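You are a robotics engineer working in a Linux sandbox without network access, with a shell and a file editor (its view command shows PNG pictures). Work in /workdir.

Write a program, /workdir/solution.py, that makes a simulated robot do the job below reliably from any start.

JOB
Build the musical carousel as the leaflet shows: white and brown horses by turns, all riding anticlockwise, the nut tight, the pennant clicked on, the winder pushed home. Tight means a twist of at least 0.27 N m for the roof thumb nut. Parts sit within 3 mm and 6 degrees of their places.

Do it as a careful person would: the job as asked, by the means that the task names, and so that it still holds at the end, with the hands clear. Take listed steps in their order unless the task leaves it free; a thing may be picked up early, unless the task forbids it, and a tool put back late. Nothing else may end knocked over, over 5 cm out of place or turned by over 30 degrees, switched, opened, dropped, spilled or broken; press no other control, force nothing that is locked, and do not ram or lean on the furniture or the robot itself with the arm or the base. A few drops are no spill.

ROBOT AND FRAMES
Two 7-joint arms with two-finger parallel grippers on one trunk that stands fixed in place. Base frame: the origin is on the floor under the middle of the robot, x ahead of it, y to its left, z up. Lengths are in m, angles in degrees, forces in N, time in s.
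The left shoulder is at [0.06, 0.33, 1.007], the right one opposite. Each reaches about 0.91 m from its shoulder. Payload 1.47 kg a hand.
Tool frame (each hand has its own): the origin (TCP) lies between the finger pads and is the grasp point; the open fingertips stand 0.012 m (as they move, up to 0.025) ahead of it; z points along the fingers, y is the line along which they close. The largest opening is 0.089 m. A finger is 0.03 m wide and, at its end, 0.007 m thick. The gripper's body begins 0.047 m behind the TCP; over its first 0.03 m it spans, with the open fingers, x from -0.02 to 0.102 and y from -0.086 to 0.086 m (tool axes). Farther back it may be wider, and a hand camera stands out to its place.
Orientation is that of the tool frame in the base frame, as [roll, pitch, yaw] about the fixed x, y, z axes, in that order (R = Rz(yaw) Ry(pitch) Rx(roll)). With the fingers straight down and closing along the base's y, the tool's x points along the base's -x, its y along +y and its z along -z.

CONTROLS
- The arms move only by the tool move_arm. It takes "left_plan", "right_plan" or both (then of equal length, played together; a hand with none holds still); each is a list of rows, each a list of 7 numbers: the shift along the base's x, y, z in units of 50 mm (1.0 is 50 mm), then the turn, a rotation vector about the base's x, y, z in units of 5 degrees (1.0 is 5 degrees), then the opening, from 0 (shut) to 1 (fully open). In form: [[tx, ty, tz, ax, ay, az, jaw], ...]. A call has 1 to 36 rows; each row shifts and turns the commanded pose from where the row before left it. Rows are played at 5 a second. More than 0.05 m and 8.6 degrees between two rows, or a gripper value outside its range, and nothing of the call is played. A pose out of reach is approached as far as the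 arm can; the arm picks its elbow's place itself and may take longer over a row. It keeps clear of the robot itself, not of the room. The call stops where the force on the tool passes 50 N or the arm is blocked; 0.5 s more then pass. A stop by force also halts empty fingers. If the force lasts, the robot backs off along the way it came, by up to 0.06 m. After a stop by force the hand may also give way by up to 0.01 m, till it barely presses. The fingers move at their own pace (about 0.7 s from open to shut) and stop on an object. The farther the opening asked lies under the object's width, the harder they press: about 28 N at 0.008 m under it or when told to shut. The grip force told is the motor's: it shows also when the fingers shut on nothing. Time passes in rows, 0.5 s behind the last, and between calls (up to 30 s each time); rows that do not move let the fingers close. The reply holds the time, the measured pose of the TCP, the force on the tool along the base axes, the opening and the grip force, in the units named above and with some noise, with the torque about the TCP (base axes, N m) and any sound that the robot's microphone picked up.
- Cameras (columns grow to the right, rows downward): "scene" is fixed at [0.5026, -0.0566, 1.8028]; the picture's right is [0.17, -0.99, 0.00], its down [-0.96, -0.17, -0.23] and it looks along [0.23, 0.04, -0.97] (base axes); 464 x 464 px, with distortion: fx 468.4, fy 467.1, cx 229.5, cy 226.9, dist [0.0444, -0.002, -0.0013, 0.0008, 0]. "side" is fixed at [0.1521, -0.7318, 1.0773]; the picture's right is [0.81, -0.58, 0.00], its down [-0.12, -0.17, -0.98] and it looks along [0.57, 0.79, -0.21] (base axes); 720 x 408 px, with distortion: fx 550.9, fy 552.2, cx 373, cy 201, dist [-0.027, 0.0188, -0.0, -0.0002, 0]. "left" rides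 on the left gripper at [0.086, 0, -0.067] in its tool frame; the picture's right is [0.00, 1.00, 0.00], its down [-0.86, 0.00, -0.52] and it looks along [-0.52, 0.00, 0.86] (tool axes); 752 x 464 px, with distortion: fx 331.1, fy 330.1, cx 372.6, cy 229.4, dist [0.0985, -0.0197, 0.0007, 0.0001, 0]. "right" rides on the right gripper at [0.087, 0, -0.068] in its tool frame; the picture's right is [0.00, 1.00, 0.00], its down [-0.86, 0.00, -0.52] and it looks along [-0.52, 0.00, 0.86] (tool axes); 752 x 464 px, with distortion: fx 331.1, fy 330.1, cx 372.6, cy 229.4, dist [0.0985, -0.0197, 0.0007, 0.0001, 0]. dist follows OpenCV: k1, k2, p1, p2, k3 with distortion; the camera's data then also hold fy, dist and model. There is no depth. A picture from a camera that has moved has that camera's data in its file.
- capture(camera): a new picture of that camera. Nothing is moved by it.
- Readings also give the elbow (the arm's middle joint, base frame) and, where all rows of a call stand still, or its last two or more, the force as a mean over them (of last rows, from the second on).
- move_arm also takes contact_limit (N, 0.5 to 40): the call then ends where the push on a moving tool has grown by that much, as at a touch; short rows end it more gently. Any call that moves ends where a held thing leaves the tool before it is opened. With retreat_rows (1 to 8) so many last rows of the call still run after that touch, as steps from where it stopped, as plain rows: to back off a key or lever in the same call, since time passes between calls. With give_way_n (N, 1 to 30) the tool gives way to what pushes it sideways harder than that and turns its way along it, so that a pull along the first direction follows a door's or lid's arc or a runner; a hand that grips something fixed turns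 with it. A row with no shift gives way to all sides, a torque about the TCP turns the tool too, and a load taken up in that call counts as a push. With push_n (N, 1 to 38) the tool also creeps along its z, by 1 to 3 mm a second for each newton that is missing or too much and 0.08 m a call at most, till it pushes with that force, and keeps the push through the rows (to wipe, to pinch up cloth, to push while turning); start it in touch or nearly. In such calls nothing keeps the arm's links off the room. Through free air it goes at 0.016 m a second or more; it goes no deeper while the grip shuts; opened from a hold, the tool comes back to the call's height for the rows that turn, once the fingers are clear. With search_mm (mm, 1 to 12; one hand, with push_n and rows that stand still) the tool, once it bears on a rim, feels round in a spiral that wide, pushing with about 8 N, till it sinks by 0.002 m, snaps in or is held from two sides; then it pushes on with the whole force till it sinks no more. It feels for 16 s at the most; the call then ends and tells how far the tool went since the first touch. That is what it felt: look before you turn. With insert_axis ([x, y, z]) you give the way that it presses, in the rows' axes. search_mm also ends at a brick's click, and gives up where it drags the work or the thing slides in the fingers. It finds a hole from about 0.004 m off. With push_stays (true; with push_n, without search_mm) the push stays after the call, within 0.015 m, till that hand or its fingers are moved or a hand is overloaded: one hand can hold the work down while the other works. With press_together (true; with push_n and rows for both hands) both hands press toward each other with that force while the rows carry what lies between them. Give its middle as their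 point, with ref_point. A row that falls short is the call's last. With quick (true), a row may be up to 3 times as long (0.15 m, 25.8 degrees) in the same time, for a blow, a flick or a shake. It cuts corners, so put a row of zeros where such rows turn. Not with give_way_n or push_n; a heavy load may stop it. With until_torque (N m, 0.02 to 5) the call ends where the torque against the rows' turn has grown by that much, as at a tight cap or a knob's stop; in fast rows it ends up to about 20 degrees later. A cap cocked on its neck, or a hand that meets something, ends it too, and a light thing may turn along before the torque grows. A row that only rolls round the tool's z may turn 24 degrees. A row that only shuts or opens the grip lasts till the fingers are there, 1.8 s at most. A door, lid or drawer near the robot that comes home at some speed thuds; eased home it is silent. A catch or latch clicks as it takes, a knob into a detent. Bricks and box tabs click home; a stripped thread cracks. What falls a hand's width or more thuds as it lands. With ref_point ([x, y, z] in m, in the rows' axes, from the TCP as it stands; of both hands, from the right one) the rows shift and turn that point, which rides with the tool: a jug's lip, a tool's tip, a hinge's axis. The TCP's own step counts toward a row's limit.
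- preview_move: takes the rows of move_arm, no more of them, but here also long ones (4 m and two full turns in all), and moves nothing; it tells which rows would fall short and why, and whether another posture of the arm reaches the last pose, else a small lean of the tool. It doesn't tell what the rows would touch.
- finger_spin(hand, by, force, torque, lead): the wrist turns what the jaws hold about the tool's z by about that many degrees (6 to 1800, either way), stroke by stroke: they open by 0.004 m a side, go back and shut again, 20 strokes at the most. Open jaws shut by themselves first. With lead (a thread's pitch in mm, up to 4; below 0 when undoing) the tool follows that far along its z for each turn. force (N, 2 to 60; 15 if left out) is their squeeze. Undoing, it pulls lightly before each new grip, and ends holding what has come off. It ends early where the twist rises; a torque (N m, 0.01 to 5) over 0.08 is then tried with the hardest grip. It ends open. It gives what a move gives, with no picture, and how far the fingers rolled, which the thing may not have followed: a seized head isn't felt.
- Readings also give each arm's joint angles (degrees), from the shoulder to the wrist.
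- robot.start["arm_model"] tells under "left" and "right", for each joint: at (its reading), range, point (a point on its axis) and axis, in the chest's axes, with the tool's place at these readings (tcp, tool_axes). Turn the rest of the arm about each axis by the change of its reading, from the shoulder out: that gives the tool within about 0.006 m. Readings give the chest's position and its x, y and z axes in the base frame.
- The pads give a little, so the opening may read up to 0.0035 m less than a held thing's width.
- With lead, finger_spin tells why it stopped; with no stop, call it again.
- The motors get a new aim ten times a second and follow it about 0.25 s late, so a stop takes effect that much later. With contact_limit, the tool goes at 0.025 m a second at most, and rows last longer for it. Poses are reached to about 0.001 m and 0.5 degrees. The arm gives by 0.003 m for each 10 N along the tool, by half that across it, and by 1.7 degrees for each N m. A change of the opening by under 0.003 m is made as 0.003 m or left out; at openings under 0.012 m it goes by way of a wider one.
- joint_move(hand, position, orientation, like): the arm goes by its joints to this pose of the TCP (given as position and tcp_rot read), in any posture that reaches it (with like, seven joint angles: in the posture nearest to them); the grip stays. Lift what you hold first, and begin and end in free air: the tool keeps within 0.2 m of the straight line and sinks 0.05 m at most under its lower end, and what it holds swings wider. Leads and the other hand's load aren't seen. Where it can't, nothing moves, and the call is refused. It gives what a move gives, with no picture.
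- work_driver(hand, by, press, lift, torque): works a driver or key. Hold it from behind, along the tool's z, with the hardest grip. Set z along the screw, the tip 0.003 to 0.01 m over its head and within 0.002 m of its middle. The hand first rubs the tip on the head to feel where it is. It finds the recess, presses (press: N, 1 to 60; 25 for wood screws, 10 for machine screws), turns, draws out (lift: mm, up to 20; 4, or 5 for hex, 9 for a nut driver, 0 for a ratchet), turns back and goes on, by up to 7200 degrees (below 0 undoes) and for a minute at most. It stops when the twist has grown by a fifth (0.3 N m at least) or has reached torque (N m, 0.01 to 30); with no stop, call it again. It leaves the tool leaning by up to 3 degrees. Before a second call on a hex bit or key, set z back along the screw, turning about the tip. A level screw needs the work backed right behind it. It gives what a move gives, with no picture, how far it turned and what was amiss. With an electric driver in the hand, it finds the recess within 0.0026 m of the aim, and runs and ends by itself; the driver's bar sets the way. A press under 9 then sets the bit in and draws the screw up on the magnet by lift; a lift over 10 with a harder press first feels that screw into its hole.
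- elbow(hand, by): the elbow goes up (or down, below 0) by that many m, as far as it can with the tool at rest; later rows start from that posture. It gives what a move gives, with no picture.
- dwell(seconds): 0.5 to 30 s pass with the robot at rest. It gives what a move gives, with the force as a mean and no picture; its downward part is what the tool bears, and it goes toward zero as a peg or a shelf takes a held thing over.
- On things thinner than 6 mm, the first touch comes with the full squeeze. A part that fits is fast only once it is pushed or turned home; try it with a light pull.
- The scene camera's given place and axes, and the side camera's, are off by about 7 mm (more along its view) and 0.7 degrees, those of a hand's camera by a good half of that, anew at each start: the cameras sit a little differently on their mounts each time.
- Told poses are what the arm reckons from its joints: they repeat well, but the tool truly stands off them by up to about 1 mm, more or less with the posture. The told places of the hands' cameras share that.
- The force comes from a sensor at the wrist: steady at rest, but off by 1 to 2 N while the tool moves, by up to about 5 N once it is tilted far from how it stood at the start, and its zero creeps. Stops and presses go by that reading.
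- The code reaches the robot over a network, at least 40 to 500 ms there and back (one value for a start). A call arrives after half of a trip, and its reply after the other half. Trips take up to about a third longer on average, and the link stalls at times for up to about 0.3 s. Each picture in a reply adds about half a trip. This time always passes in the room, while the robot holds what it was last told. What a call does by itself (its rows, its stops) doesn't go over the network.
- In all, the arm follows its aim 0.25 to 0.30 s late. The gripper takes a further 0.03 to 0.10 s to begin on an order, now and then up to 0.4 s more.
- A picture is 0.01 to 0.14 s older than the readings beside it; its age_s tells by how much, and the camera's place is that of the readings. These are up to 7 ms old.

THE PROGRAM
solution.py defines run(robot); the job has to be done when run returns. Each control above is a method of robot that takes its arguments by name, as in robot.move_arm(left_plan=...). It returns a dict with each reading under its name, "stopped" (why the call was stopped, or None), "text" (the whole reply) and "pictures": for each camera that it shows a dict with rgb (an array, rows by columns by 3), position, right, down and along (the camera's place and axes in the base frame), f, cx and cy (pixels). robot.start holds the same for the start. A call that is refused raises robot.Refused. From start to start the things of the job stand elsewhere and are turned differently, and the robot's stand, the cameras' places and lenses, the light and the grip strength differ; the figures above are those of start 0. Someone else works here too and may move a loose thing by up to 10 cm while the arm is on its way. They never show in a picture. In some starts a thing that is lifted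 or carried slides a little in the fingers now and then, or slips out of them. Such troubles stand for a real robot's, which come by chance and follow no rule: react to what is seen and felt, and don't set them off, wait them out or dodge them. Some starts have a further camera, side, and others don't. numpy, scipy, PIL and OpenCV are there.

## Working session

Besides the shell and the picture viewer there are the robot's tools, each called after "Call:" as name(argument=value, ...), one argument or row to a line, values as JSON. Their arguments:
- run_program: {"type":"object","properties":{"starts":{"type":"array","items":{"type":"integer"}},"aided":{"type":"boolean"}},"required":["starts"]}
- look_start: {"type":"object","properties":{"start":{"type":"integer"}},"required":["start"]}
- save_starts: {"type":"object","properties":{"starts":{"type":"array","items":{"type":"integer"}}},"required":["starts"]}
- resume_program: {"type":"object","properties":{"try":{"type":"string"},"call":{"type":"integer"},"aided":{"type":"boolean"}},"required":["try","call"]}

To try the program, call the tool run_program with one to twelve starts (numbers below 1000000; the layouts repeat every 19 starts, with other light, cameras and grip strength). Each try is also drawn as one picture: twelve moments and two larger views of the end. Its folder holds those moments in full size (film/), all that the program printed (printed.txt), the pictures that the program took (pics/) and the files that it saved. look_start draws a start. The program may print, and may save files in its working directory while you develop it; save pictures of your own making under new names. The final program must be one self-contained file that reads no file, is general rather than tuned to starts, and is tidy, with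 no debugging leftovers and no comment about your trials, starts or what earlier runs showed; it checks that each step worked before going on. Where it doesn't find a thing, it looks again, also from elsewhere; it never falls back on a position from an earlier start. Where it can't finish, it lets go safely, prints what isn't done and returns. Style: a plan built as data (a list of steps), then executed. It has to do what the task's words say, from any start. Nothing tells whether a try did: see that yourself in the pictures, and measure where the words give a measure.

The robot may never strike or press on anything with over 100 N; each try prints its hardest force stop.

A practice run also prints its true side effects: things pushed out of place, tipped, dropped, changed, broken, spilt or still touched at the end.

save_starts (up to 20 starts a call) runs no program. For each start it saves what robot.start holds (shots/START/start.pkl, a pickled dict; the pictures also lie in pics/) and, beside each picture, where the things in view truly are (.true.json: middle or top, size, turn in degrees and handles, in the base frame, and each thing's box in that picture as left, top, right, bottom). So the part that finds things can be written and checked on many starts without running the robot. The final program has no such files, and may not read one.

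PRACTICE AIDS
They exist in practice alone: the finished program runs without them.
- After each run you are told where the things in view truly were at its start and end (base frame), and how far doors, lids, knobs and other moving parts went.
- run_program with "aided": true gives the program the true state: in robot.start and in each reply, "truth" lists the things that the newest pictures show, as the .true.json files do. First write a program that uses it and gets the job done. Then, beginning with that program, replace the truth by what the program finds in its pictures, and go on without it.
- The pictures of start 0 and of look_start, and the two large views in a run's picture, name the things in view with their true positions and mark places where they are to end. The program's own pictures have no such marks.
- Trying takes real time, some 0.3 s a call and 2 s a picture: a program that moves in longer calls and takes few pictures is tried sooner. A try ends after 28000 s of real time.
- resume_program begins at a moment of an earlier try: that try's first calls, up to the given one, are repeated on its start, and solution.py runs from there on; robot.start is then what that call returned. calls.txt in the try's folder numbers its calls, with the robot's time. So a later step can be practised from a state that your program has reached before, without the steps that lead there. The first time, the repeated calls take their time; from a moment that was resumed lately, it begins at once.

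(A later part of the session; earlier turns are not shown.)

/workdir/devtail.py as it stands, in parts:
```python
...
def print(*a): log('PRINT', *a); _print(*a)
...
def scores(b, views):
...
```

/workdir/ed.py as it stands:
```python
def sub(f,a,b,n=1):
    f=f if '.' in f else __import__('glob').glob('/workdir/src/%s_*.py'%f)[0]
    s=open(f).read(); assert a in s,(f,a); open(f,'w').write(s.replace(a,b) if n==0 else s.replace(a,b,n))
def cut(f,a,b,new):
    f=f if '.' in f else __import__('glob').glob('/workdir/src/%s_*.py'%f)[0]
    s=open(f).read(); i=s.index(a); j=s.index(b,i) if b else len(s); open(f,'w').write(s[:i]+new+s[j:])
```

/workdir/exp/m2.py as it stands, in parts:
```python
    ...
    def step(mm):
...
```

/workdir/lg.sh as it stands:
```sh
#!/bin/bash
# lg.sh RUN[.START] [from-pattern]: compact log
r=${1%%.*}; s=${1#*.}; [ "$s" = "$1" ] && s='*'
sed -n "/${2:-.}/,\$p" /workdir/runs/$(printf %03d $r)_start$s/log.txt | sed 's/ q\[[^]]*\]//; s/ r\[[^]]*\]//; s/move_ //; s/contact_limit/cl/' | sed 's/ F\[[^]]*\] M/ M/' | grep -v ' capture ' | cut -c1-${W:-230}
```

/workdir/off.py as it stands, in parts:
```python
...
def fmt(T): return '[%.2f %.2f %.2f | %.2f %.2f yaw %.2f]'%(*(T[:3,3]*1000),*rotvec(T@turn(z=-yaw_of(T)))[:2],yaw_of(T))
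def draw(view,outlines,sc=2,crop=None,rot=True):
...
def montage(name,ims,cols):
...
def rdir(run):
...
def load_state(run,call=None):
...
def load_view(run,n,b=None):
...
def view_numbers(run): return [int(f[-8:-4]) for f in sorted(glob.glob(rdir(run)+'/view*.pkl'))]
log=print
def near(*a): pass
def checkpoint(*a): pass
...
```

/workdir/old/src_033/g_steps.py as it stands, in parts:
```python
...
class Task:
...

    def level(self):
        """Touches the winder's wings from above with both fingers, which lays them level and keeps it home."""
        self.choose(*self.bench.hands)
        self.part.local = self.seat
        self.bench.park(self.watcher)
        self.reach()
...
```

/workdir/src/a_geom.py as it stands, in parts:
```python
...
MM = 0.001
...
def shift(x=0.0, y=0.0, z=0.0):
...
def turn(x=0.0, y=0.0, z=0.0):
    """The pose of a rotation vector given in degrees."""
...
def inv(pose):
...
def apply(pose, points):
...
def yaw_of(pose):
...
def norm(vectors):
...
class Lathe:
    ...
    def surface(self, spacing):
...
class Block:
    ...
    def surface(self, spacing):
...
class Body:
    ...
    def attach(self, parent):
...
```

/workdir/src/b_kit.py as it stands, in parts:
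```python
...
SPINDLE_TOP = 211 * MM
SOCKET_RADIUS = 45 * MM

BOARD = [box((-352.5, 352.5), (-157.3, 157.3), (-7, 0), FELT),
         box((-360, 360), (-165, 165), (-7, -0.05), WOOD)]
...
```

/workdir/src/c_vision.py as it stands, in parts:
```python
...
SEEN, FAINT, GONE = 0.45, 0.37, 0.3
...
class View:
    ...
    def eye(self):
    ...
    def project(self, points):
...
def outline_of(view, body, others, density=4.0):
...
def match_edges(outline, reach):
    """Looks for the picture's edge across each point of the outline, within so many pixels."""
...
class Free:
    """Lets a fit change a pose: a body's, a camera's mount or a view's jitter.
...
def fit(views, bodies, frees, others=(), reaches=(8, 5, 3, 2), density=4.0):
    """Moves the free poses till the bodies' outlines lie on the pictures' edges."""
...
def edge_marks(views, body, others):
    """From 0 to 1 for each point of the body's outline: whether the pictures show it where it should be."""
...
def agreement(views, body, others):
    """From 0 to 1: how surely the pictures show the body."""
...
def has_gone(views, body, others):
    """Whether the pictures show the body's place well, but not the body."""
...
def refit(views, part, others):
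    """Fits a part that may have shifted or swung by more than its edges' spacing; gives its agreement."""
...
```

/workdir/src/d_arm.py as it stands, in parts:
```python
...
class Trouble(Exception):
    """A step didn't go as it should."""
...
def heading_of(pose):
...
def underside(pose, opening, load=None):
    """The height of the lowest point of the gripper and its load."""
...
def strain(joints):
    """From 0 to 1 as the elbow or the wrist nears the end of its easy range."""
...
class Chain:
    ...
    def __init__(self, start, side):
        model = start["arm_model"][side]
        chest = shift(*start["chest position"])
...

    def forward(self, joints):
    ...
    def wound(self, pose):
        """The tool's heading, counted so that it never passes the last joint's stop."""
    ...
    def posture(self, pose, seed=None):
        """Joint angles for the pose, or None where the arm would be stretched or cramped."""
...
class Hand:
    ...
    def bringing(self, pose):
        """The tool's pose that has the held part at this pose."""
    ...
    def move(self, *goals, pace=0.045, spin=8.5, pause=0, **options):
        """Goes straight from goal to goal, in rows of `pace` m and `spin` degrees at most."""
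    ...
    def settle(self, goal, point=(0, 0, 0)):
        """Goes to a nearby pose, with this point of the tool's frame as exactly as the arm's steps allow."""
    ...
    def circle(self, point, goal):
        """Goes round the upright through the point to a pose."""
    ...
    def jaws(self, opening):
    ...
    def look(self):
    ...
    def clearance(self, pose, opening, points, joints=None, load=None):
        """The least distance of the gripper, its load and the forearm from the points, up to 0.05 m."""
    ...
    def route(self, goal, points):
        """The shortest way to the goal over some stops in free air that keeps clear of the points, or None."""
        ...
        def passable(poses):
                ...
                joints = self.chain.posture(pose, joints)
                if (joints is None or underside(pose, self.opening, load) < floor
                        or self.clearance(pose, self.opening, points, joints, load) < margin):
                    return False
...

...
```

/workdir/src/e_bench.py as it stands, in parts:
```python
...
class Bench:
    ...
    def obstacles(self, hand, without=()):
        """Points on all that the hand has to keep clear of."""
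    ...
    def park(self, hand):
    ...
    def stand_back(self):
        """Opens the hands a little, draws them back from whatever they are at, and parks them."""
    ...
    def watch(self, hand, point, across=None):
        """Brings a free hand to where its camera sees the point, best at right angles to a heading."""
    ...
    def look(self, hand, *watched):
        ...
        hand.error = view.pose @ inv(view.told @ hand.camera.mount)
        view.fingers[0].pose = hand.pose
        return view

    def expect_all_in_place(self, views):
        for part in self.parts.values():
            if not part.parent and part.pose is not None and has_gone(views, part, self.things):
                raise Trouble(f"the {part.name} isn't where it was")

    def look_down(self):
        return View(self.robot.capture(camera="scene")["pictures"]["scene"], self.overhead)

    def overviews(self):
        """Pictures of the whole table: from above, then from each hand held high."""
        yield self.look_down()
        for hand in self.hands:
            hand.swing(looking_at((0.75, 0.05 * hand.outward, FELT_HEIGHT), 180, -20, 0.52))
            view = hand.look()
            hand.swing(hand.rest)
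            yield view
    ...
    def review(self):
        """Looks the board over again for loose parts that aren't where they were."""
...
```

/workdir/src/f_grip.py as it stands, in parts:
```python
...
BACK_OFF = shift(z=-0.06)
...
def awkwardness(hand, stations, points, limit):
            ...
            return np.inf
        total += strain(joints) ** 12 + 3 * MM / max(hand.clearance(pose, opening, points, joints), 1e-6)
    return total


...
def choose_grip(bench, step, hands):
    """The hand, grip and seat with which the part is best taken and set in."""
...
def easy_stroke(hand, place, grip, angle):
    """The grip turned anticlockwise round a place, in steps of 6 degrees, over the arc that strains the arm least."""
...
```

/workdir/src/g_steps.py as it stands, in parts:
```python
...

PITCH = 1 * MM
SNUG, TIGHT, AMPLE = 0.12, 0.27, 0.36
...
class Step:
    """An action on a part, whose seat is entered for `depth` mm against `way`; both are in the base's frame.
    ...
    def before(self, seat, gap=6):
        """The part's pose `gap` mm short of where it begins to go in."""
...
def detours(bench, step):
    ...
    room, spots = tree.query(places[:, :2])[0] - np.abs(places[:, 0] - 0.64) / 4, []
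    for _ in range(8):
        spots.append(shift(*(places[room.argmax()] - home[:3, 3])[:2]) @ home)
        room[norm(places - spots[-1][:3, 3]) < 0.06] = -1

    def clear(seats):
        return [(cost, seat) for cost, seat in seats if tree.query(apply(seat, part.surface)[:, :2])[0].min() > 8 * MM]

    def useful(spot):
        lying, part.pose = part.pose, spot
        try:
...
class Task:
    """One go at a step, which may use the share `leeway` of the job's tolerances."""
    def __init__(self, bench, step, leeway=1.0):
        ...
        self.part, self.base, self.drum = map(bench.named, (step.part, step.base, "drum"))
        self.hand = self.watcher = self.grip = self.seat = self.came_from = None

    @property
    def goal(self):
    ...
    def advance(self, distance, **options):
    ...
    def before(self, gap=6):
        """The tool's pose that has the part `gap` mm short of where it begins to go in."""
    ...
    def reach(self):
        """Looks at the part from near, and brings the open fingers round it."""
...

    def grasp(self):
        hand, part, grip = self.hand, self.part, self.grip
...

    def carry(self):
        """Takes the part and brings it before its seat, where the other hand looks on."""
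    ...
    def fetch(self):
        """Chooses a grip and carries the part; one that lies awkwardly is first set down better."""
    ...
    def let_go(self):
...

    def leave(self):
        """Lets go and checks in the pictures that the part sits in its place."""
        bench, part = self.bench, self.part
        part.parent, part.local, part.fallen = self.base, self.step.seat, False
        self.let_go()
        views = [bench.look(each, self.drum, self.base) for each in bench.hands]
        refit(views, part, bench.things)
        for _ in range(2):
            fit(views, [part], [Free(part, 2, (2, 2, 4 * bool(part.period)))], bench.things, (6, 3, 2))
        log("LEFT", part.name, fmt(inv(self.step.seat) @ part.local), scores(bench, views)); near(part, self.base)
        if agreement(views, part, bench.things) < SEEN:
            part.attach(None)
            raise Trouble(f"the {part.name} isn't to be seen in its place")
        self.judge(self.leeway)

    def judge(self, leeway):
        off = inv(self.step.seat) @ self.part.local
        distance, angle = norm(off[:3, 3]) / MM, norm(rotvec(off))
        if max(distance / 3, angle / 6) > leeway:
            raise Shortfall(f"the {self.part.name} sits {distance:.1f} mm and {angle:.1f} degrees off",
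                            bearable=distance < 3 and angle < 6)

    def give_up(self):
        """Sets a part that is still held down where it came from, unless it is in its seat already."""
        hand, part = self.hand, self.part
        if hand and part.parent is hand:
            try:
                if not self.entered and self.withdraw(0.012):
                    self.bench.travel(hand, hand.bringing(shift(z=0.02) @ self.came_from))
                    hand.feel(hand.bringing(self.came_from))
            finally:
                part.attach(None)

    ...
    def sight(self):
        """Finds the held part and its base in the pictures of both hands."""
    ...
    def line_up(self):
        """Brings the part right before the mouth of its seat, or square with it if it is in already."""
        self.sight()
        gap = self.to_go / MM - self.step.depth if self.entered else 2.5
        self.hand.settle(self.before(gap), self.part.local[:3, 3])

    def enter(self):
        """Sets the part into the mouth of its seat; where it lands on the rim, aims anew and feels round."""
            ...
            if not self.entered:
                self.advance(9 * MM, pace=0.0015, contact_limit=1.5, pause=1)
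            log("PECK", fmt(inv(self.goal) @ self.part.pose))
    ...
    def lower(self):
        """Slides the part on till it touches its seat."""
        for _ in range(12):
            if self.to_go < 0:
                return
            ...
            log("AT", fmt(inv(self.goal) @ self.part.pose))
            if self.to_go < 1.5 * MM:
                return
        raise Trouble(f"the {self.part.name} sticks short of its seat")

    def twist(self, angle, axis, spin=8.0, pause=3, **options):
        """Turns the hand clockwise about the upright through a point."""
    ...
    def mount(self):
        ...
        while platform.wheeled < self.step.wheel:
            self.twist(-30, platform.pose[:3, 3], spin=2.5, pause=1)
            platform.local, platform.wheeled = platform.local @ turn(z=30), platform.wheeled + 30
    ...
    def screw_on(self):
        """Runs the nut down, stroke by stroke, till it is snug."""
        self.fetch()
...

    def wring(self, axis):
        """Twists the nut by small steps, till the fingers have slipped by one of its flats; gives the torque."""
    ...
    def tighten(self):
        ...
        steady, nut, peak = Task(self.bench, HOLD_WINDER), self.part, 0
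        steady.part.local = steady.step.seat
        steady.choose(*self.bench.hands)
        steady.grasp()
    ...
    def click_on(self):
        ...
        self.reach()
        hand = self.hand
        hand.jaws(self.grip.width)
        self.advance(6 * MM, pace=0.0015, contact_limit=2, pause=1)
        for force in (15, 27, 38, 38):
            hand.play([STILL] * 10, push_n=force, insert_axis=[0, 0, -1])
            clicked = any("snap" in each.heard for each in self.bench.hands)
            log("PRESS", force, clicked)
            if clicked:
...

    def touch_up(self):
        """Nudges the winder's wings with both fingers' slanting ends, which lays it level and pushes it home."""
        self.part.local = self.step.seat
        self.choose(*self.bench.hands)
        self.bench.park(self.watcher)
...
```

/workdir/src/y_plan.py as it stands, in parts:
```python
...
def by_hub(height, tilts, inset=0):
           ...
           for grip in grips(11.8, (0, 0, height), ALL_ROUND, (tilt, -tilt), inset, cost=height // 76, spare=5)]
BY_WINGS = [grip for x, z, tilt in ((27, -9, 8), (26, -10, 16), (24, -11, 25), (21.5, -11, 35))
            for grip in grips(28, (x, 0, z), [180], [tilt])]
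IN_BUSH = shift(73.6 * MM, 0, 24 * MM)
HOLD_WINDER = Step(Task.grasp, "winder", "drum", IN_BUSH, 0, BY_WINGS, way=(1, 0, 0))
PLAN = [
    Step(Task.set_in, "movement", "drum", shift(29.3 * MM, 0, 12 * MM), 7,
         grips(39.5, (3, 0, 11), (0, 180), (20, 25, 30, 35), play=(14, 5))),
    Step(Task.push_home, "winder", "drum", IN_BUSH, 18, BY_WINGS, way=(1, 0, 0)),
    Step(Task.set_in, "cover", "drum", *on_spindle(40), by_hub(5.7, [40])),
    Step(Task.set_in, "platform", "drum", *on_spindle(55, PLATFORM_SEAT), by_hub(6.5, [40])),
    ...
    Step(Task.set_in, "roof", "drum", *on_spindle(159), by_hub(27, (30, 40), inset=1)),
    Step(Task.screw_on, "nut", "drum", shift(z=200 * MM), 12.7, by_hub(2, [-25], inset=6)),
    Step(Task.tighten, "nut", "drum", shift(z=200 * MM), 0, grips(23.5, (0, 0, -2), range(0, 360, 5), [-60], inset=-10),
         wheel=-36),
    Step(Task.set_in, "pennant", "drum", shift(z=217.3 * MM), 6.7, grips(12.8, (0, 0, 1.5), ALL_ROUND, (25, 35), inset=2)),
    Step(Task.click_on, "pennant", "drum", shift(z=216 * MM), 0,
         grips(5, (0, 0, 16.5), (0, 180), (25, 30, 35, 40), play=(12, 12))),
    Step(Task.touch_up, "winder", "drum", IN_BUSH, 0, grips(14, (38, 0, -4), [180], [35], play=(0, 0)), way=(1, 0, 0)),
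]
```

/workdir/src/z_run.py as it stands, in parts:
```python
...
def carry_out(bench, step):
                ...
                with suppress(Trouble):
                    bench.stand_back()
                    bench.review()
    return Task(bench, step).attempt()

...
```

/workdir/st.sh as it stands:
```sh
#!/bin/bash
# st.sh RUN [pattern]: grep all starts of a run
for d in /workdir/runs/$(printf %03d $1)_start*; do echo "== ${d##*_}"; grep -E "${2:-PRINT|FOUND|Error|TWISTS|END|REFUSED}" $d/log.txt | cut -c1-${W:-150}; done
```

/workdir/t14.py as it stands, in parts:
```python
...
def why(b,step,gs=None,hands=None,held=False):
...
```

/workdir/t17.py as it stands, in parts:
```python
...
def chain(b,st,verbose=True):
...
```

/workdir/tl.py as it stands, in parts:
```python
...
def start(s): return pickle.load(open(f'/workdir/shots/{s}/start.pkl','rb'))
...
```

```bash
cd /workdir && W=230 ./lg.sh 35.36 "STEP screw" | sed -n 14,29p | sed "s/{[^}]*}//" | cut -c1-150;  python vw.py 35.36 1.3 2 346:+nut:70 347:+nut:70 >/dev/null 2>&1; ls runs/035_start36/view03[45]*
```

```text
SIGHT [-0.03 0.35 0.43 | -0.47 -0.59 yaw 0.00] base [0.44 0.31 -0.02 | 0.00 0.00 yaw 0.01] [0.67, 0.78, 0.0, 0.61]
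TRUE nut [0.7, 0.006, 0.979] off [-1.06 -0.28 -1.48] yaw -92.0 believed -91.9 tilt 0 [0.967, 0.991]
 #350 l n2 t773 p[697.9 3.4 994.9] F[0.6 -0.8 0.4] T[0.09 0.12 0.06] w23.9 g28
 #351 l n8  t775 p[698. 4. 987.5] F[0.2 0. -2.7] T[0.16 0.06 0.08] w23.9 g28 STOP stopped in row 6 (left hand): touch
PECK [-0.44 -0.32 7.48 | -0.34 0.19 yaw 0.28]
 #352 l n6  t776 p[698. 3.9 987.7] F[-0.7 1.1 -1.3] T[0.37 0.03 0.11] w23.9 g28 STOP stopped in row 3 (left hand): touch
STROKE [700.99 5.46 956.66] [106, 112, 118, 124, 130, 136, 142, 148, 154, 160, 166, 172, 178, -176, -170, -164, -158]
CHECKPOINT 352 on thread cpu 121
 #353 l n2 t778 p[697.8 3.3 990.9] M[0.47 -0.59 0.48] T[0.09 0.09 0.05] w30.8 g0
 #354 l n2 t779 p[698. 3.4 993.4] F[0.6 -0.5 0.6] T[0.08 0.12 0.06] w30.8 g1
 #355 l n2 t780 p[698.2 5.3 991.6] F[-0.9 1. 5.1] T[0.24 0.08 0.08] w31.5 g1
 #356 l n2 t781 p[700. 7.1 991. ] F[-1.2 3.3 8.5] T[0.35 0.14 0.09] w32.0 g3
 #357 l n2 t783 p[698.7 2.8 986.5] M[-1.04 0.75 5.96] T[0.06 0.1 0.04] w0.0 g23
  | heard: thud
 #358 l n15  t787 p[698.3 9. 986.2] M[-1.92 0.73 4.88] T[0.02 0. 0.01] w0.0 g22
  | heard: thud, thud
runs/035_start36/view0341.pkl
runs/035_start36/view0348.pkl
runs/035_start36/view0349.pkl
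```

```bash
cd /workdir && for r in 35.34 35.35 35.37 35.38 35.39 35.41 33.7 33.10; do echo $r; W=230 ./lg.sh $r "STEP screw" | grep -m1 -B3 -A5 STROKE | grep -v -E "CHECK|STROKE" | sed "s/{[^}]*}//; s/STOP.*/STOP/; s/ t[0-9]* / /; s/^ #[0-9]* [lr] //; s/ g[0-9]*//; s/p\[[^ ]* [^ ]* /z[/; s/|.*//" | tr '\n' ';' | cut -c1-420; echo; done
```

```text
35.34
n8  z[986.4] F[1.5 1.4 -1.2] T[-0.15 -0.04 0.01] w23.9 STOP;PECK [-0.47 -0.16 6.59 ;n6  z[986.4] F[0.6 1. -0.5] T[-0.19 -0.07 0. ] w23.9 STOP;n2 z[986.4] M[-0.1 0.46 -1.03] T[-0.12 -0.09 0.02] w30.7;n2 z[989.7] F[-0.5 0.7 -1.1] T[-0.16 -0.14 0.01] w30.7;n16 z[985.6] F[0. 0.5 -1. ] T[-0.05 -0.01 0.02] w30.7;n2 z[986.7] F[0. 0.6 -1.4] T[-0.03 -0.03 0.02] w30.7;

35.35
n8  z[988.5] F[-1.2 0.5 -0.4] T[0.15 0. 0.07] w24.0 STOP;PECK [-0.30 -0.10 7.08 ;n6  z[988.5] F[-0.6 0.1 -0.1] T[0.13 -0.03 0.07] w24.0 STOP;n2 z[988.1] M[-0.42 -0.65 -0.41] T[0.17 -0.05 0.06] w30.9;n2 z[991.9] F[-0.4 -0.7 -0.7] T[0.17 -0.07 0.05] w30.9;n2 z[987.4] F[-0.4 -0.8 -0.5] T[0.17 -0.05 0.07] w30.9;n2 z[987.3] F[0. -0.6 -0.4] T[0.15 0. 0.06] w30.9;

35.37
n8  z[988.3] F[-1.5 -0.7 1.1] T[0.11 -0.02 0.07] w24.0 STOP;PECK [-0.61 0.06 6.92 ;n6  z[988.3] F[-1.5 0. 1.4] T[0.13 -0.02 0.07] w24.0 STOP;n2 z[988.3] M[-0.72 -1.06 1.3 ] T[0.16 0.02 0.06] w32.0;n2 z[991.8] F[-0.5 -1.5 1.3] T[0.18 0. 0.07] w32.0;n2 z[987.2] F[-0.7 -1.4 1.1] T[0.18 -0.03 0.06] w32.0;n2 z[987.5] F[-0.4 -1.4 1.2] T[0.19 0.01 0.06] w32.0;

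35.38
n2 z[985.7] F[-1.1 0.2 -0.7] T[-0.01 0.08 -0.03] w24.1;COAX [0.40 0.20 6.77 ;n6  z[985.7] F[0.3 0.1 0.4] T[-0.08 0.05 -0.07] w24.1 STOP;n2 z[985.8] M[0.19 0.19 0.16] T[-0.04 0.06 -0.05] w30.8;n2 z[988.9] F[-0.1 0.1 0. ] T[-0.03 0.01 -0.06] w30.8;n2 z[984.7] F[0. 0.1 0.1] T[-0.03 0.03 -0.06] w30.8;n2 z[985.7] F[0. 0.1 0.4] T[-0.04 0.03 -0.05] w30.8;

35.39
n8  z[986.7] F[-0.6 1.8 0.7] T[-0.2 -0.01 -0.02] w23.8 STOP;PECK [-0.30 0.14 7.77 ;n6  z[986.6] F[-0.5 1.6 1.7] T[-0.19 -0.01 -0.01] w23.8 STOP;n2 z[986.4] M[-0.21 0.66 1.33] T[-0.09 0.04 -0.02] w31.7;n2 z[989.8] F[-0.2 0.5 1.3] T[-0.11 0.05 -0.03] w31.7;n2 z[987.3] F[-0.3 0.5 1.3] T[-0.09 0.05 -0.04] w31.7;n2 z[987.1] F[-0.2 0.3 1.3] T[-0.07 0.06 -0.02] w31.7;

35.41
n8  z[988.1] F[-0.7 0. -3. ] T[0.08 0.02 0.06] w24.1 STOP;PECK [-0.28 0.12 7.18 ;n6  z[990.8] F[0.2 0.1 -0.3] T[0.01 0.05 0.03] w24.1 STOP;n2 z[991. ] M[0.24 -0.01 -0.04] T[0.05 0.05 0.05] w30.7;n2 z[994.5] F[0.2 -0.4 0. ] T[0.07 0.05 0.05] w30.7;n2 z[990.9] F[0.1 -0.1 -0.1] T[0.03 0.02 0.02] w30.7;n2 z[990.1] F[0.2 -0.2 0.1] T[0.04 0.04 0.04] w30.7;

33.7
n2 z[986.5] F[-1.5 -0.6 -1.4] T[0.02 -0.08 -0.01] w24.2;COAX [0.35 -0.63 6.55 ;n6  z[986.5] F[-0.2 -0.6 0.5] T[0.01 -0.08 -0.02] w24.2 STOP;n2 z[986.5] M[-0.32 -0.24 0.14] T[0.01 -0.11 -0.02] w30.8;n2 z[990. ] F[-0.2 -0.3 -0.2] T[0.03 -0.09 0. ] w30.8;n2 z[986.7] F[-0.3 0.3 0. ] T[-0.05 -0.1 -0.04] w30.8;n2 z[986.7] F[-0.3 0.2 0. ] T[-0.04 -0.09 -0.03] w30.8;

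33.10
n8  z[986.6] F[1. 0.1 -0.2] T[0.08 0.04 -0.03] w24.0 STOP;PECK [-0.52 -0.08 6.95 ;n6  z[986.6] F[0.6 -0.1 1. ] T[0.08 0.05 -0.03] w24.0 STOP;n2 z[986.6] M[0.15 -0.27 0.48] T[0.09 0.04 -0.03] w30.7;n2 z[989.7] F[-0.4 0. 0.4] T[0.03 -0.02 -0.01] w30.7;n17 z[986.9] F[0.6 -1.1 -0.5] T[0.13 0.07 0.05] w30.7;  ;
```

```bash
cd /workdir; W=200 ./lg.sh 35.37 "STEP grasp" | head -9 | cut -c1-170; W=200 ./lg.sh 35.38 "STEP grasp" | head -9 | cut -c1-170;  W=150 ./st.sh 35 "STEP (touch|grasp)|LEVEL|(LEFT|TRUE) winder" | awk '/==/{p=0;print} /STEP grasp/{p=1} p' | sed 's/ dru .*//; s/winder \[0\.[^]]*\] off/off/; s/ believed/ b/' | awk '/==/{k=($2=="start35"||$2=="start39"||$2=="start41")} k' | cut -c1-110
```

```text
STEP grasp the winder right heading 180 tilt 35 [23.42 -0.00 17.90 | -0.00 -145.00 yaw 180.00]
 #599 l n19 t1215 p[499.4 479.8 1030.3] M[-0.82 1.03 0.4 ] T[-0.08 -0.12 0. ] w30.8 g0
 #600 r n10 t1218 p[695.6 -116.9 840.5] M[0.98 -0.27 -1.33] T[0.09 0.06 0.08] w50.0 g0
TAKE winder [0.69 -0.67 -0.06 | 0.50 1.25 yaw -0.20] err [-0.13 -0.09 0.25 | -0.08 -0.03 yaw 0.01] dru 66/183 cov 97/27 pla 71/169 col 73/99 fwhor 74/42 swhor 41/273 fbho
TRUE winder [0.687, -0.058, 0.772] off [-11.34 1.06 -1.5 ] yaw -104.0 believed -94.4 tilt 10 [0.766, 0.779]
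 #602 r n3 t1220 p[694.4 -103.7 819.1] F[0.9 -0.3 -1. ] T[0.11 0.08 0.08] w44.0 g0
 #603 r n7 {'cl': 4} t1222 p[696. -83.5 791.1] F[0.4 -0.4 -0.8] T[0.09 0.04 0.05] w44.0 g0
 #604 r n2 t1223 p[695.6 -83. 792.6] M[-1.07 -0.34 0.49] T[0.12 0.11 -0.05] w6.4 g28
CHECKPOINT 604 trouble cpu 140
STEP grasp the winder right heading 180 tilt 35 [23.42 -0.00 17.90 | -0.00 -145.00 yaw 180.00]
 #694 l n19 t1556 p[500.7 480.7 1031.3] M[-0.94 0.09 0.16] T[0.02 -0.14 -0.03] w32.0 g0
 #695 r n9 t1559 p[708.7 -111.2 839.3] M[-0.4 0.18 -1.18] T[0.06 -0.04 -0.05] w49.7 g0
TAKE winder [-0.15 -1.30 0.03 | -0.21 -0.32 yaw -1.23] err [-0.12 1.07 0.44 | -0.10 0.04 yaw 0.03] dru 74/206 cov 92/26 pla 75/175 col 71/84 fwhor 35/89 swhor 68/305 fbho
TRUE winder [0.695, -0.051, 0.772] off [-14.43 1.88 0.25] yaw -106.0 believed -94.0 tilt 12 [0.766, 0.779]
 #697 r n3 t1561 p[707.6 -96.2 818.7] F[-0.6 0.3 -0.7] T[0.04 -0.06 -0.06] w43.6 g0
 #698 r n7 {'cl': 4} t1563 p[709. -80.3 795.3] F[-1.1 -0.4 -0.1] T[0.07 -0.02 -0.03] w43.6 g0 STOP stopped in row 7 (right hand): touch
 #699 r n2 {'cl': 4} t1564 p[709.1 -80.4 795.1] F[-1.2 -0.5 0.1] T[0.07 0. -0.01] w43.9 g0 STOP stopped in row 2 (right hand): touch
CHECKPOINT 699 trouble cpu 419
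== start35
STEP grasp the winder right heading 180 tilt 35 [23.42 -0.00 17.90 | -0.00 -145.00 yaw 180.00]
TRUE off [-0.15 -0.1 -1.46] yaw -87.0 b -85.6 tilt 12 [0.766, 0.779]
STEP touch up the winder right heading 180 tilt 35 [40.03 -0.00 25.05 | -0.00 -145.00 yaw 180.00]
TRUE off [-0.05 -0.17 -1.41] yaw -87.0 b -87.1 tilt 8 [0.767, 0.778]
LEVEL [-1.11 13.2 1.61] [0.4 0.7 1. ]
LEFT winder [-0.39 -0.15 -0.56 | -0.65 3.29 yaw 0.55]
TRUE off [0.02 0.07 0.14] yaw -87.0 b -86.5 tilt 2 [0.769, 0.776]
== start39
STEP grasp the winder right heading 180 tilt 35 [23.42 -0.00 17.90 | -0.00 -145.00 yaw 180.00]
TRUE off [-0.62 0.41 -0.89] yaw -90.0 b -89.6 tilt 11 [0.766, 0.779]
STEP touch up the winder right heading 180 tilt 35 [40.03 -0.00 25.05 | -0.00 -145.00 yaw 180.00]
TRUE off [-0.61 -1.46 -0.87] yaw -90.0 b -89.8 tilt 12 [0.766, 0.779]
LEVEL [-0.71 10.2 1.12] [0.2 0.7 0.6]
LEFT winder [0.41 -0.02 -0.59 | -1.30 3.74 yaw 0.40]
TRUE off [-0.23 0.27 0.72] yaw -90.0 b -89.9 tilt 2 [0.769, 0.776]
== start41
STEP grasp the winder right heading 180 tilt 35 [23.42 -0.00 17.90 | -0.00 -145.00 yaw 180.00]
TRUE off [-0.38 -4.09 -1.93] yaw -85.0 b -85.4 tilt 12 [0.765, 0.779]
STEP touch up the winder right heading 180 tilt 35 [40.03 -0.00 25.05 | -0.00 -145.00 yaw 180.00]
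TRUE off [-0.02 -6.08 -1.9 ] yaw -84.0 b -84.8 tilt 12 [0.765, 0.779]
LEVEL [-0. 7.1 1.32] [0. -0.3 0.4]
LEFT winder [5.87 0.09 -1.58 | 1.81 2.55 yaw 1.64]
TRUE off [-0.52 -0.89 -0.29] yaw -84.0 b -84.1 tilt 8 [0.766, 0.778]
STEP touch up the winder right heading 180 tilt 35 [40.03 -0.00 25.05 | -0.00 -145.00 yaw 180.00]
TRUE off [-0.23 -6.51 -1.85] yaw -84.0 b -85.3 tilt 8 [0.766, 0.778]
LEVEL [-0.9 8.8 0.52] [0.3 -0.7 1. ]
LEFT winder [4.64 -0.05 -1.49 | -0.02 2.95 yaw -1.08]
TRUE off [-0.43 -2.21 -0.33] yaw -86.0 b -87.4 tilt 5 [0.767, 0.777]
TRUE off [-0.51 -0. -0.03] yaw -86.0 b -85.8 tilt 5 [0.767, 0.777]
TRUE off [-0.52 -0.07 0.08] yaw -86.0 b -86.1 tilt 5 [0.767, 0.777]
TRUE off [-0.54 -0.07 0.13] yaw -86.0 b -86.2 tilt 5 [0.767, 0.777]
TRUE off [-0.51 -0.05 0.02] yaw -86.0 b -85.9 tilt 5 [0.767, 0.777]
```

```bash
cd /workdir; W=130 ./lg.sh 35.35 | grep -E "^(STEP|PRINT|CHECK|LEFT|DOWN)" | sed -n 4,10p; cat > t19.py <<'EOF'
from t14 import *
n=[int(l.split()[1]) for l in open(rdir('35.35')+'/log.txt') if l.startswith('CHECKPOINT') and 'trouble' in l][0]
b=load_state('35.35',n); print(fmt(b.parts['winder'].pose),fmt(b.parts['drum'].pose),fmt(b.board.pose)); why(b,PLAN[1],hands=b.hands[1:])
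EOF
python t19.py; W=150 ./lg.sh 35.39 | grep -B7 -E "hold of the platform|no free way" | grep -v CHECK | cut -c1-150
```

```text
LEFT movement [-0.08 -0.07 -0.29 | -0.17 0.96 yaw -0.19] dru 79/930 cov 74/49 pla 39/80 roo 89/139 col 93/15 mov 71/161 fwhor 74/2
CHECKPOINT 57 done cpu 24
STEP set down the winder left heading 180 tilt 10 [11.26 0.00 15.53 | 0.00 170.00 yaw 180.00]
CHECKPOINT 67 lined winder cpu 34
DOWN winder [665.21 181.10 764.92 | -0.46 0.98 yaw -90.93] dru 86/359 cov 72/152 pla 76/450 mov 80/20 win 75/167 nut 72/190
STEP set down the winder left heading 180 tilt 10 [11.26 0.00 15.53 | 0.00 170.00 yaw 180.00]
CHECKPOINT 86 lined winder cpu 43
[665.23 182.34 764.80 | -0.22 0.64 yaw -90.51] [714.07 17.50 749.62 | 0.00 0.00 yaw -89.82] [714.82 17.71 748.99 | 0.00 0.00 yaw -90.18]
right 180,8: J J 63/6 62/22 64/40; 180,16: J J 58/6 57/16 59/45; 180,25: J 82/13 52/6 51/7 53/28; 180,35: 76/-6 59/-6 47/6 46/3 46/13
 #137 l n3 t284 p[631.2 263.9 811.9] F[-0.3 0.4 -0.2] T[-0.03 -0.03 -0.02] w38.9 g0
 #138 l n8 {'cl': 4} t286 p[620.1 284.9 784.6] F[-0.5 0.3 -0.3] T[0. -0.04 -0.02] w38.9 g0
 #139 l n2 t287 p[620. 282.7 784.6] F[-0.6 0.4 -0.4] T[-0.01 -0.07 -0.02] w38.9 g0
 #140 l n2 t288 p[619.2 284.1 784.7] F[-0.6 0.5 -0.3] T[-0.02 -0.06 -0.02] w38.9 g0
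 #141 l n2 t290 p[619.2 284. 784.7] F[-0.6 0.5 -0.3] T[-0.03 -0.07 -0.02] w38.9 g0
 #142 l n2 t291 p[619.2 283.8 783.5] M[-0.66 0.44 -0.25] T[-0.05 -0.07 -0.03] w0.0 g22
PRINT Once more, since the fingers didn't get hold of the platform.
--
TRUE pennant [0.706, 0.007, 0.986] off [-0.82 0.49 0.24] yaw -99.0 believed -91.4 tilt 0 [0.967, 1.005]
TRUE drum [0.706, 0.012, 0.854] off [-0.83 0.14 -0.49] yaw -91.0 believed -90.9 tilt 0 [0.749, 0.96]
STEP click on the pennant right heading 180 tilt 40 [4.33 -0.00 45.00 | -0.00 -140.00 yaw 180.00]
 #626 l n36 t1274 p[500.6 478.5 1028.7] F[-0.1 -0.7 1. ] T[0.11 -0.01 0.01] w88.9 g0
 #627 l n1 t1275 p[500.7 478.3 1028.7] M[-0.09 -0.71 1.01] T[0.11 0.01 0.01] w88.9 g0
PRINT Once more, since the right hand has no free way.
```

```bash
cd /workdir && cat > t19.py <<'EOF'
from t14 import *
n=[int(l.split()[1]) for l in open(rdir('35.39')+'/log.txt') if l.startswith('CHECKPOINT') and 'trouble' in l][-1]
b=load_state('35.39',n); h=b.hands[1]; st=PLAN[13]; p=b.parts['pennant']
print(b.robot.start['arm_model']['right']['range'])
_,g,_=choose_grip(b,st,[h]); goal=p.pose@g.tool@BACK_OFF; pts=b.obstacles(h)
for pose in (h.pose,goal):
    j=h.chain.posture(pose); print(fmt(pose),j,h.chain.wound(pose),h.clearance(pose,h.opening,pts,j),h.opening)
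t=time.time(); r=h.route(goal,pts); print(r and len(r),time.time()-t)
print([(q,round(norm(np.subtract(*h.chain.forward(np.array([0,30,0,q,0,60,0.]))[1][[5,1]]))*1000)) for q in (0,10,15,20,25,30,36,45,60)])
EOF
python t19.py
```

```text
[[-175.0, 175.0], [-116.0, 118.0], [-175.0, 175.0], [-3.0, 181.0], [-175.0, 175.0], [-95.0, 178.0], [-175.0, 175.0]]
[706.80 -2.48 1017.59 | -144.90 -18.51 yaw 97.52] None -82.95741915808796 0.016891042589951312 0.05
[705.93 -31.45 1056.95 | -138.55 3.30 yaw 88.67] [12.95 41.3   0.   54.33 41.29 76.32 97.09] -91.40234019077444 0.03836358136785807 0.05
None 2.3378982543945312
[(0, 636), (10, 645), (15, 647), (20, 649), (25, 649), (30, 648), (36, 645), (45, 637), (60, 615)]
```

```bash
cd /workdir && cat hs.py | head -30; python hs.py 35.41 35.34 35.35 35.39 | cut -c1-1000; W=100 ./lg.sh 35.41 | grep -E "LEFT.*horse|ASKEW"
```

```text
"""hs.py RUN.START: true horse yaws (rel. to drum) and platform yaw whenever they change"""
from off import *
for run in sys.argv[1:]:
    last=None; out=[]; cur={}
    marks={int(l.split()[1]):l.split()[2:-2] for l in open(rdir(run)+'/log.txt') if l.startswith('CHECKPOINT') and 'lined' in l}
    for n in view_numbers(run):
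        for m in [m for m in marks if m<n]: out.append('<'+''.join(w[0] for w in marks[m][1:-1])+marks.pop(m)[-1][:3]+'>')
        T=pickle.load(open(rdir(run)+'/view%04d.pkl'%n,'rb'))['truth']
        d=[t for t in T if t['name']=='carousel drum']
        if not d: continue
        d=d[0]; K=shift(*d['centre'][:2],0.749)@turn(z=d['yaw'])@shift(-0.00145)
        for x in T:
            c=apply(inv(K),x['centre'])*1000
            if norm(c[:2])<60 and c[2]<109:
                if 'horse' in x['name']: cur[round(np.degrees(np.arctan2(c[1],c[0]))/90)%4]='%d/%d'%(wrap(x['yaw']-d['yaw'],90),x['tilt'])
                if 'platform' in x['name']: cur[-1]='P%d/%d'%(wrap(x['yaw']-d['yaw'],90),x['tilt'])
        s=' '.join(cur.get(k,'-') for k in range(-1,4))
        if s!=last and len(cur)>1: out.append('#%d %s;'%(n,s))
        last=s
    print(run,*out[4:])
35.41 <cov> <pla> <fbhor> #188 P1/3 0/0 - - -; #197 P0/3 0/5 - - -; <sbhor> #216 P-2/0 0/5 -5/3 - 1/2; #221 P0/0 0/5 -3/3 - 0/3; <fwhor> #239 P-1/3 0/5 -4/5 1/0 0/6; #244 P0/0 0/5 -4/0 2/3 0/3; <swhor> #264 P-1/3 0/0 -4/4 2/3 0/5; #272 P0/0 0/3 -3/0 2/3 1/3; <col> <roo> <nut> #609 P0/0 -2/3 -4/3 7/3 -1/3; <nut> #640 P0/0 -2/3 -4/0 8/3 -1/3; #657 P0/0 -2/3 -4/3 9/3 -1/3; #692 P1/0 -2/3 -3/3 9/3 -1/3; #714 P0/0 -2/3 -4/3 9/3 -1/3; #736 P0/0 -3/3 -4/3 9/3 -1/3; <pen> #787 P0/0 -2/3 -4/3 9/3 -1/3;
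35.34 <fbhor> #158 P2/3 1/1 - - -; #164 P1/3 1/5 - - -; <sbhor> #188 P1/0 1/5 0/3 - 1/3; #194 P-1/0 1/5 -1/3 - 0/3; <fwhor> #323 P-1/3 1/5 -2/6 1/0 0/6; #329 P-1/0 1/5 -2/3 2/3 0/3; <swhor> #349 P-1/3 -1/0 -2/5 2/3 0/5; #350 P-1/2 -1/0 -1/5 2/4 0/5; #357 P0/0 0/3 -1/3 3/3 1/2; <col> #385 P0/0 0/3 -1/3 3/3 1/3; <roo> <nut> #570 P0/0 0/2 -1/3 4/3 1/3; #581 P0/0 0/3 -1/3 4/3 1/3; #606 P1/0 1/3 -1/3 4/3 1/3; <pen>
35.35 <win> <win> <win> <win> <win> <cov> <pla> <fbhor> #354 P0/2 1/1 - - -; #359 P0/1 1/4 - - -; <sbhor> #386 P1/2 1/4 - - 1/2; #387 P1/2 1/4 - - 0/2; #393 P0/0 1/4 0/3 - 1/3; <fwhor> #414 P0/3 1/4 0/6 0/0 0/6; #420 P-1/0 1/4 0/0 0/3 0/1; <swhor> #437 P-1/2 0/1 0/3 0/3 0/5; #438 P0/2 0/1 0/3 0/3 0/5; #443 P0/0 0/2 1/3 1/3 1/3; <col> #468 P0/0 0/3 0/2 1/3 1/0; <roo> #525 P0/0 0/3 0/3 1/3 1/0; <nut> #686 P0/0 0/0 1/2 1/3 1/3; #719 P0/0 -1/0 1/3 1/3 1/3; #739 P0/0 0/0 1/3 1/3 1/3; <pen>
35.39 <pla> <fbhor> #213 P1/3 2/1 - - -; #222 P1/1 1/3 - - -; <sbhor> #244 P0/3 1/3 - - 1/1; #245 P-1/3 1/3 - - 1/1; #250 P0/0 1/3 0/3 - 0/3; <fwhor> #268 P-1/3 1/3 0/6 1/1 0/6; #273 P-1/0 1/3 0/3 2/3 0/0; <swhor> #297 P0/2 0/1 0/2 3/4 1/5; #298 P0/2 0/1 1/2 3/4 1/5; #302 P1/0 1/2 1/3 3/3 2/3; <col> #328 P1/0 1/3 1/3 3/3 2/3; <roo> <nut> #540 P1/0 1/3 1/3 4/3 2/3; #577 P0/0 0/3 1/3 3/3 1/3; #593 P1/0 1/3 1/3 4/3 2/3; <pen> #664 P1/0 1/3 1/3 3/3 2/3;
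ASKEW [-0.27 0.04 55.23 | -0.27 3.17 yaw -89.31] [-0.10 -0.02 0.24 | -3.06 -0.37 yaw -0.82]
LEFT first brown horse [-0.23 0.26 -0.14 | 1.74 3.26 yaw -1.48] dru 89/344 cov 87/48 pla 81/737 roo 
ASKEW [-0.19 0.47 55.31 | -0.40 0.04 yaw -1.24] [-0.02 -0.51 0.67 | -2.47 -0.53 yaw 2.29]
LEFT second brown horse [-0.22 -0.47 0.03 | -0.84 2.86 yaw 0.58] dru 89/406 cov 96/62 pla 81/545 roo
ASKEW [0.16 0.36 55.40 | 0.33 -2.54 yaw -1.03] [0.25 -0.80 0.14 | -2.86 -0.40 yaw 0.67]
LEFT first white horse [-0.26 -0.65 0.04 | -1.58 2.82 yaw 1.77] dru 91/371 cov 81/94 pla 85/523 roo 
ASKEW [-0.29 0.14 55.11 | -0.15 3.16 yaw -0.98] [0.07 -0.07 0.63 | -3.08 -0.32 yaw 0.92]
LEFT second white horse [-0.26 0.22 -0.36 | 1.00 2.89 yaw -0.62] dru 87/375 cov 84/44 pla 84/431 roo
```

```bash
cd /workdir && python - <<'EOF'
from ed import *
sub('d','''                if (joints is None or underside(pose, self.opening, load) < floor
''','''                if (joints is None and norm((pose - start)[:3, 3]) > 0.03 or underside(pose, self.opening, load) < floor
''')
sub('f','strain(joints) ** 12 + 3','strain(joints) ** 8 + 3')
sub('y','(24, -11, 25), (21.5, -11, 35))','(24, -11, 25), (23.3, -11, 28), (22.6, -11, 31), (21.5, -11, 35))')
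sub('y','BY_WINGS = [grip for x, z, tilt in ((27, -9, 8), (26, -10, 16), ','BY_WINGS = [grip for x, z, tilt in ((26, -10, 16), ')
sub('y','ALL_ROUND, (25, 35), inset=2)','ALL_ROUND, (25, 35, 42), inset=2)')
sub('y','''    Step(Task.touch_up,''','''    Step(Task.push_home, "winder", "drum", IN_BUSH, 18, BY_WINGS, way=(1, 0, 0)),
    Step(Task.level,''')
sub('g','''    def touch_up(self):
        """Nudges the winder's wings with both fingers' slanting ends, which lays it level and pushes it home."""
        self.part.local = self.step.seat
''','''    def level(self):
        """Nudges the winder's wings with both fingers' slanting ends, which lays it level."""
        self.unroll()
''')
sub('g','''        steady.part.local = steady.step.seat
''','''        steady.unroll()
''')
sub('g','''    def twist(self, angle''','''    def unroll(self):
        """Takes the winder in its bush as lying level, since the fingers will lay it so."""
        if self.part.parent:
            self.part.local = shift(self.to_go) @ self.step.seat

    def twist(self, angle''')
sub('g','''        self.hand = self.watcher = self.grip = self.seat = self.came_from = None
''','''        self.seat, self.hand, self.watcher, self.grip, self.came_from = step.seat, None, None, None, None
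''')
cut('g','        for _ in range(12):\n            if self.to_go < 0:','        raise Trouble(f"the {self.part.name} sticks','''        for _ in range(8):
            if self.to_go > 0.015:
                self.advance(min(self.to_go - 0.008, 0.06), pace=0.005, contact_limit=2.5, pause=2)
        for gap in (0, 1.5, 1.5, 2.5, 3.5, 3.5):
            if self.to_go < gap * MM:
                return
            self.advance(min(self.to_go, 0.015) + 3 * MM, pace=0.002, contact_limit=2.5, pause=2)
            log("AT", fmt(inv(self.goal) @ self.part.pose))
''')
sub('g','self.advance(9 * MM, pace=0.0015, contact_limit=1.5, pause=1)','self.advance(self.to_go - (self.step.depth - 4.7) * MM, pace=0.0015, contact_limit=1.5, pause=1)')
sub('g','''        self.sight()
        gap = self.to_go / MM - self.step.depth if self.entered else 2.5
        self.hand.settle(self.before(gap), self.part.local[:3, 3])
''','''        hand = self.hand
        self.sight()
        if hand.clearance(hand.bringing(self.goal), hand.width, self.bench.obstacles(hand, [self.watcher])) < 0.5 * MM:
            raise Trouble(f"the {self.part.name} has shifted too far in the fingers")
        gap = self.to_go / MM - self.step.depth if self.entered else 2.5
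        hand.settle(self.before(gap), self.part.local[:3, 3])
''')
sub('g','spin=2.5, pause=1)','spin=1.2, pause=0)')
cut('g','''        """Runs the nut down''','    def wring','''        """Starts the nut on its thread and runs it down, stroke by stroke, till it is snug."""
        self.fetch()
        hand, nut, seated = self.hand, self.part, self.goal[2, 3]
        pressing = dict(push_n=5, insert_axis=[0, 0, -1], until_torque=SNUG)
        self.enter()
        place = shift(z=min(self.to_go, THREAD)) @ self.goal
        axis, stroke = place[:3, 3], easy_stroke(hand, place, self.grip, 96)
        log("STROKE", axis * 1000, [round(heading_of(place @ p)) for p in stroke]); checkpoint("on thread")
        stops = bool(self.twist(-self.step.wheel, axis, spin=2.5, **pressing))
        hand.held, nut.parent, nut.local = None, self.drum, shift(z=axis[2] - seated) @ self.seat
        for _ in range(40):
            hand.jaws(self.grip.loose)
            hand.move(shift(z=3 * MM) @ hand.pose, pause=1)
            if stops > 2 * (axis[2] > seated + 2.5 * MM):
                log("SNUG", axis * 1000, fmt(self.drum.pose))
                return self.leave()
            hand.circle(axis, place @ stroke[-1])
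            self.squeeze()
            start, spin = hand.pose, 8 if axis[2] > seated + 1.5 * MM else 3
            if self.twist(6 * len(stroke) - 6, axis, spin, **pressing):
                stops += 1
                continue
            # The hand gives way to the nut, so the stroke's fixed point is the spindle's true place.
            motion, stops = hand.pose @ inv(start), 0
            axis[:2] += 0.7 * np.linalg.solve(np.eye(2) - motion[:2, :2], (apply(motion, axis) - axis)[:2])
            axis[2] = max(axis[2] + PITCH * yaw_of(motion) / 360, seated)
        raise Trouble("the nut doesn't come snug")

''')
sub('g','PITCH = 1 * MM','PITCH, THREAD = 1 * MM, 6.6 * MM')
sub('y','by_hub(2, [-25], inset=6)),','by_hub(2, [-25], inset=6), wheel=-45),')
cut('g','''    def grasp(self):''','    def carry','''    def squeeze(self):
        self.hand.jaws(0)
        if not -4 * MM < self.hand.width - self.grip.width < 2.5 * MM:
            raise Trouble(f"the fingers didn't get hold of the {self.part.name}")

    def grasp(self):
        if not self.watcher.held:
            self.bench.park(self.watcher)
        self.reach()
        self.squeeze()
        self.hand.held, self.hand.gripped = self.part, self.hand.width

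''')
cut('g','''    def leave(self):''','    def judge','''    def leave(self):
        """Lets go and checks in the pictures that the part sits in its place."""
        self.part.attach(self.base)
        self.let_go()
        if not self.seen_seated():
            raise Trouble(f"the {self.part.name} isn't to be seen in its place")
        self.judge(self.leeway)

    def seen_seated(self):
        """Finds the part in its seat with both hands' cameras; if it isn't there, it counts as loose."""
        bench, part, believed = self.bench, self.part, self.part.pose
        part.parent, part.local = self.base, self.step.seat
        views = [bench.look(each, self.drum, self.base) for each in bench.hands]
        refit(views, part, bench.things)
        for _ in range(2):
            fit(views, [part], [Free(part, 2, (2, 2, 4 * bool(part.period)))], bench.things, (6, 3, 2))
        log("LEFT", part.name, fmt(inv(self.step.seat) @ part.local), scores(bench, views)); near(part, self.base)
        if agreement(views, part, bench.things) < SEEN:
            part.parent, part.local = None, believed
        return bool(part.parent)

    def take_stock(self):
        """After a mishap: frees the hands, looks for the part in its seat and then over all the board."""
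        self.bench.stand_back()
        if self.drum.pose is not None:
            for hand in self.bench.hands:
                self.bench.watch(hand, apply(self.goal, self.part.surface.mean(axis=0)))
            self.seen_seated()
            self.bench.stand_back()
        self.bench.review()

''')
sub('g','''            if self.to_go < 1.5 * MM:
                return self.leave()
''','''            if self.to_go < 1.5 * MM:
                return self.leave(angle_limit=30)
''')
sub('g','def leave(self):','def leave(self, angle_limit=6):')
sub('g','self.judge(self.leeway)','self.judge(self.leeway, angle_limit)')
sub('g','def judge(self, leeway):','def judge(self, leeway, angle_limit=6):')
sub('g','angle / 6) > leeway','angle / angle_limit) > leeway')
sub('g','and angle < 6)','and angle < angle_limit)')
sub('z','''                    bench.stand_back()
                    bench.review()
''','''                    Task(bench, step).take_stock()
''')
sub('e','''        view.fingers[0].pose = hand.pose
        return view
''','''        view.fingers[0].pose = hand.pose
        self.follow_winder(view)
        return view

    def follow_winder(self, view):
        """Finds the winder again if it has slid out a little or the round drum has turned with it."""
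        drum, winder = self.parts["drum"], self.parts["winder"]
        if winder.parent is not drum or drum.pose is None or not has_gone([view], winder, self.things):
            return
        found = [(FAINT, drum.pose, winder.local)]
        for yaw, out in product(range(-44, 45, 2), (1, 4, 7, 10)):
            drum.pose, winder.local = found[0][1] @ turn(z=yaw), shift(out * MM) @ IN_BUSH
            fit([view], [winder], [Free(drum, 0.3, (0, 0, 1)), Free(winder, (2, 0, 0), (6, 0, 0))], self.things, (4,))
            marks = edge_marks([view], winder, self.things)
            found.append((marks.sum() / (len(marks) + 15) - abs(yaw) / 400, drum.pose, winder.local))
        _, drum.pose, winder.local = max(found, key=lambda each: each[0])
        log("FOLLOW", _, fmt(inv(found[0][1]) @ drum.pose), fmt(winder.local))
''')
sub('y','IN_BUSH = shift(73.6 * MM, 0, 24 * MM)\n','')
sub('b','SOCKET_RADIUS = 45 * MM\n','SOCKET_RADIUS = 45 * MM\nIN_BUSH = shift(73.6 * MM, 0, 24 * MM)\n')
EOF
cat > t20.py <<'EOF'
from off import *
for run,n0 in (('35.37',594),('35.38',690),('35.41',700),('35.35',500),('35.39',130)):
    for n in [n for n in view_numbers(run) if n>n0][:int(sys.argv[1])]:
        v=load_view(run,n); b=v.bench; w=b.parts['winder']
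        if w.parent is not b.parts['drum']: continue
        m=edge_marks([v],w,b.things); T=[t for t in v.truth if t['name'].endswith('winder')]
        if not len(m) or not T: continue
        e=lambda:norm(apply(w.pose,(w.surface.min(0)+w.surface.max(0))/2)-T[0]['centre'])*1000
        if not has_gone([v],w,b.things): print('(%d %d/%d e%.0f)'%(n,100*m.mean(),len(m),e()),end=' '); continue
        e0=e(); t=time.time(); print(); b.follow_winder(v); print(run,n,'%d/%d'%(100*m.mean(),len(m)),'err %.0f -> %.0f'%(e0,e()),'%.0fs'%(time.time()-t))
    print()
EOF
timeout 550 python t20.py 9 | cut -c1-250
```

```text
FOLLOW 0.42917707580534736 [0.01 0.03 -0.04 | 0.00 0.00 yaw -9.77] [77.78 0.00 24.00 | 8.74 0.00 yaw 0.00]
35.37 601 10/70 err 12 -> 3 1s

FOLLOW 0.37 [0.00 0.00 0.00 | 0.00 0.00 yaw -0.00] [73.65 -0.02 23.95 | 0.48 1.26 yaw 0.58]
35.37 621 7/55 err 2 -> 2 1s


FOLLOW 0.37 [0.00 0.00 0.00 | 0.00 0.00 yaw 0.00] [73.60 0.00 24.00 | 0.00 0.00 yaw 0.00]
35.38 696 11/70 err 16 -> 16 1s
(715 10/25 e15) 
(744 15/66 e8) (747 6/28 e7) (757 10/27 e7) (770 14/27 e8) 
(505 81/30 e1) (510 74/33 e2) 
(133 53/28 e1) (156 94/11 e0) (159 37/65 e0) 
```

```bash
cd /workdir && cat > t21.py <<'EOF'
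from off import *
ims=[]
for run,n in (('35.38',696),('35.41',744),('35.37',621),('35.39',159)):
    v=load_view(run,n); b=v.bench; w=b.parts['winder']; o=outline_of(v,w,b.things,2.5); match_edges(o,2); c=v.project(w.middle)
    ims.append(draw(v,[o],2,(c[0]-70,c[1]-60,c[0]+70,c[1]+60)))
montage('a',ims,4)
EOF
python t21.py
```

```text
(no output)
```

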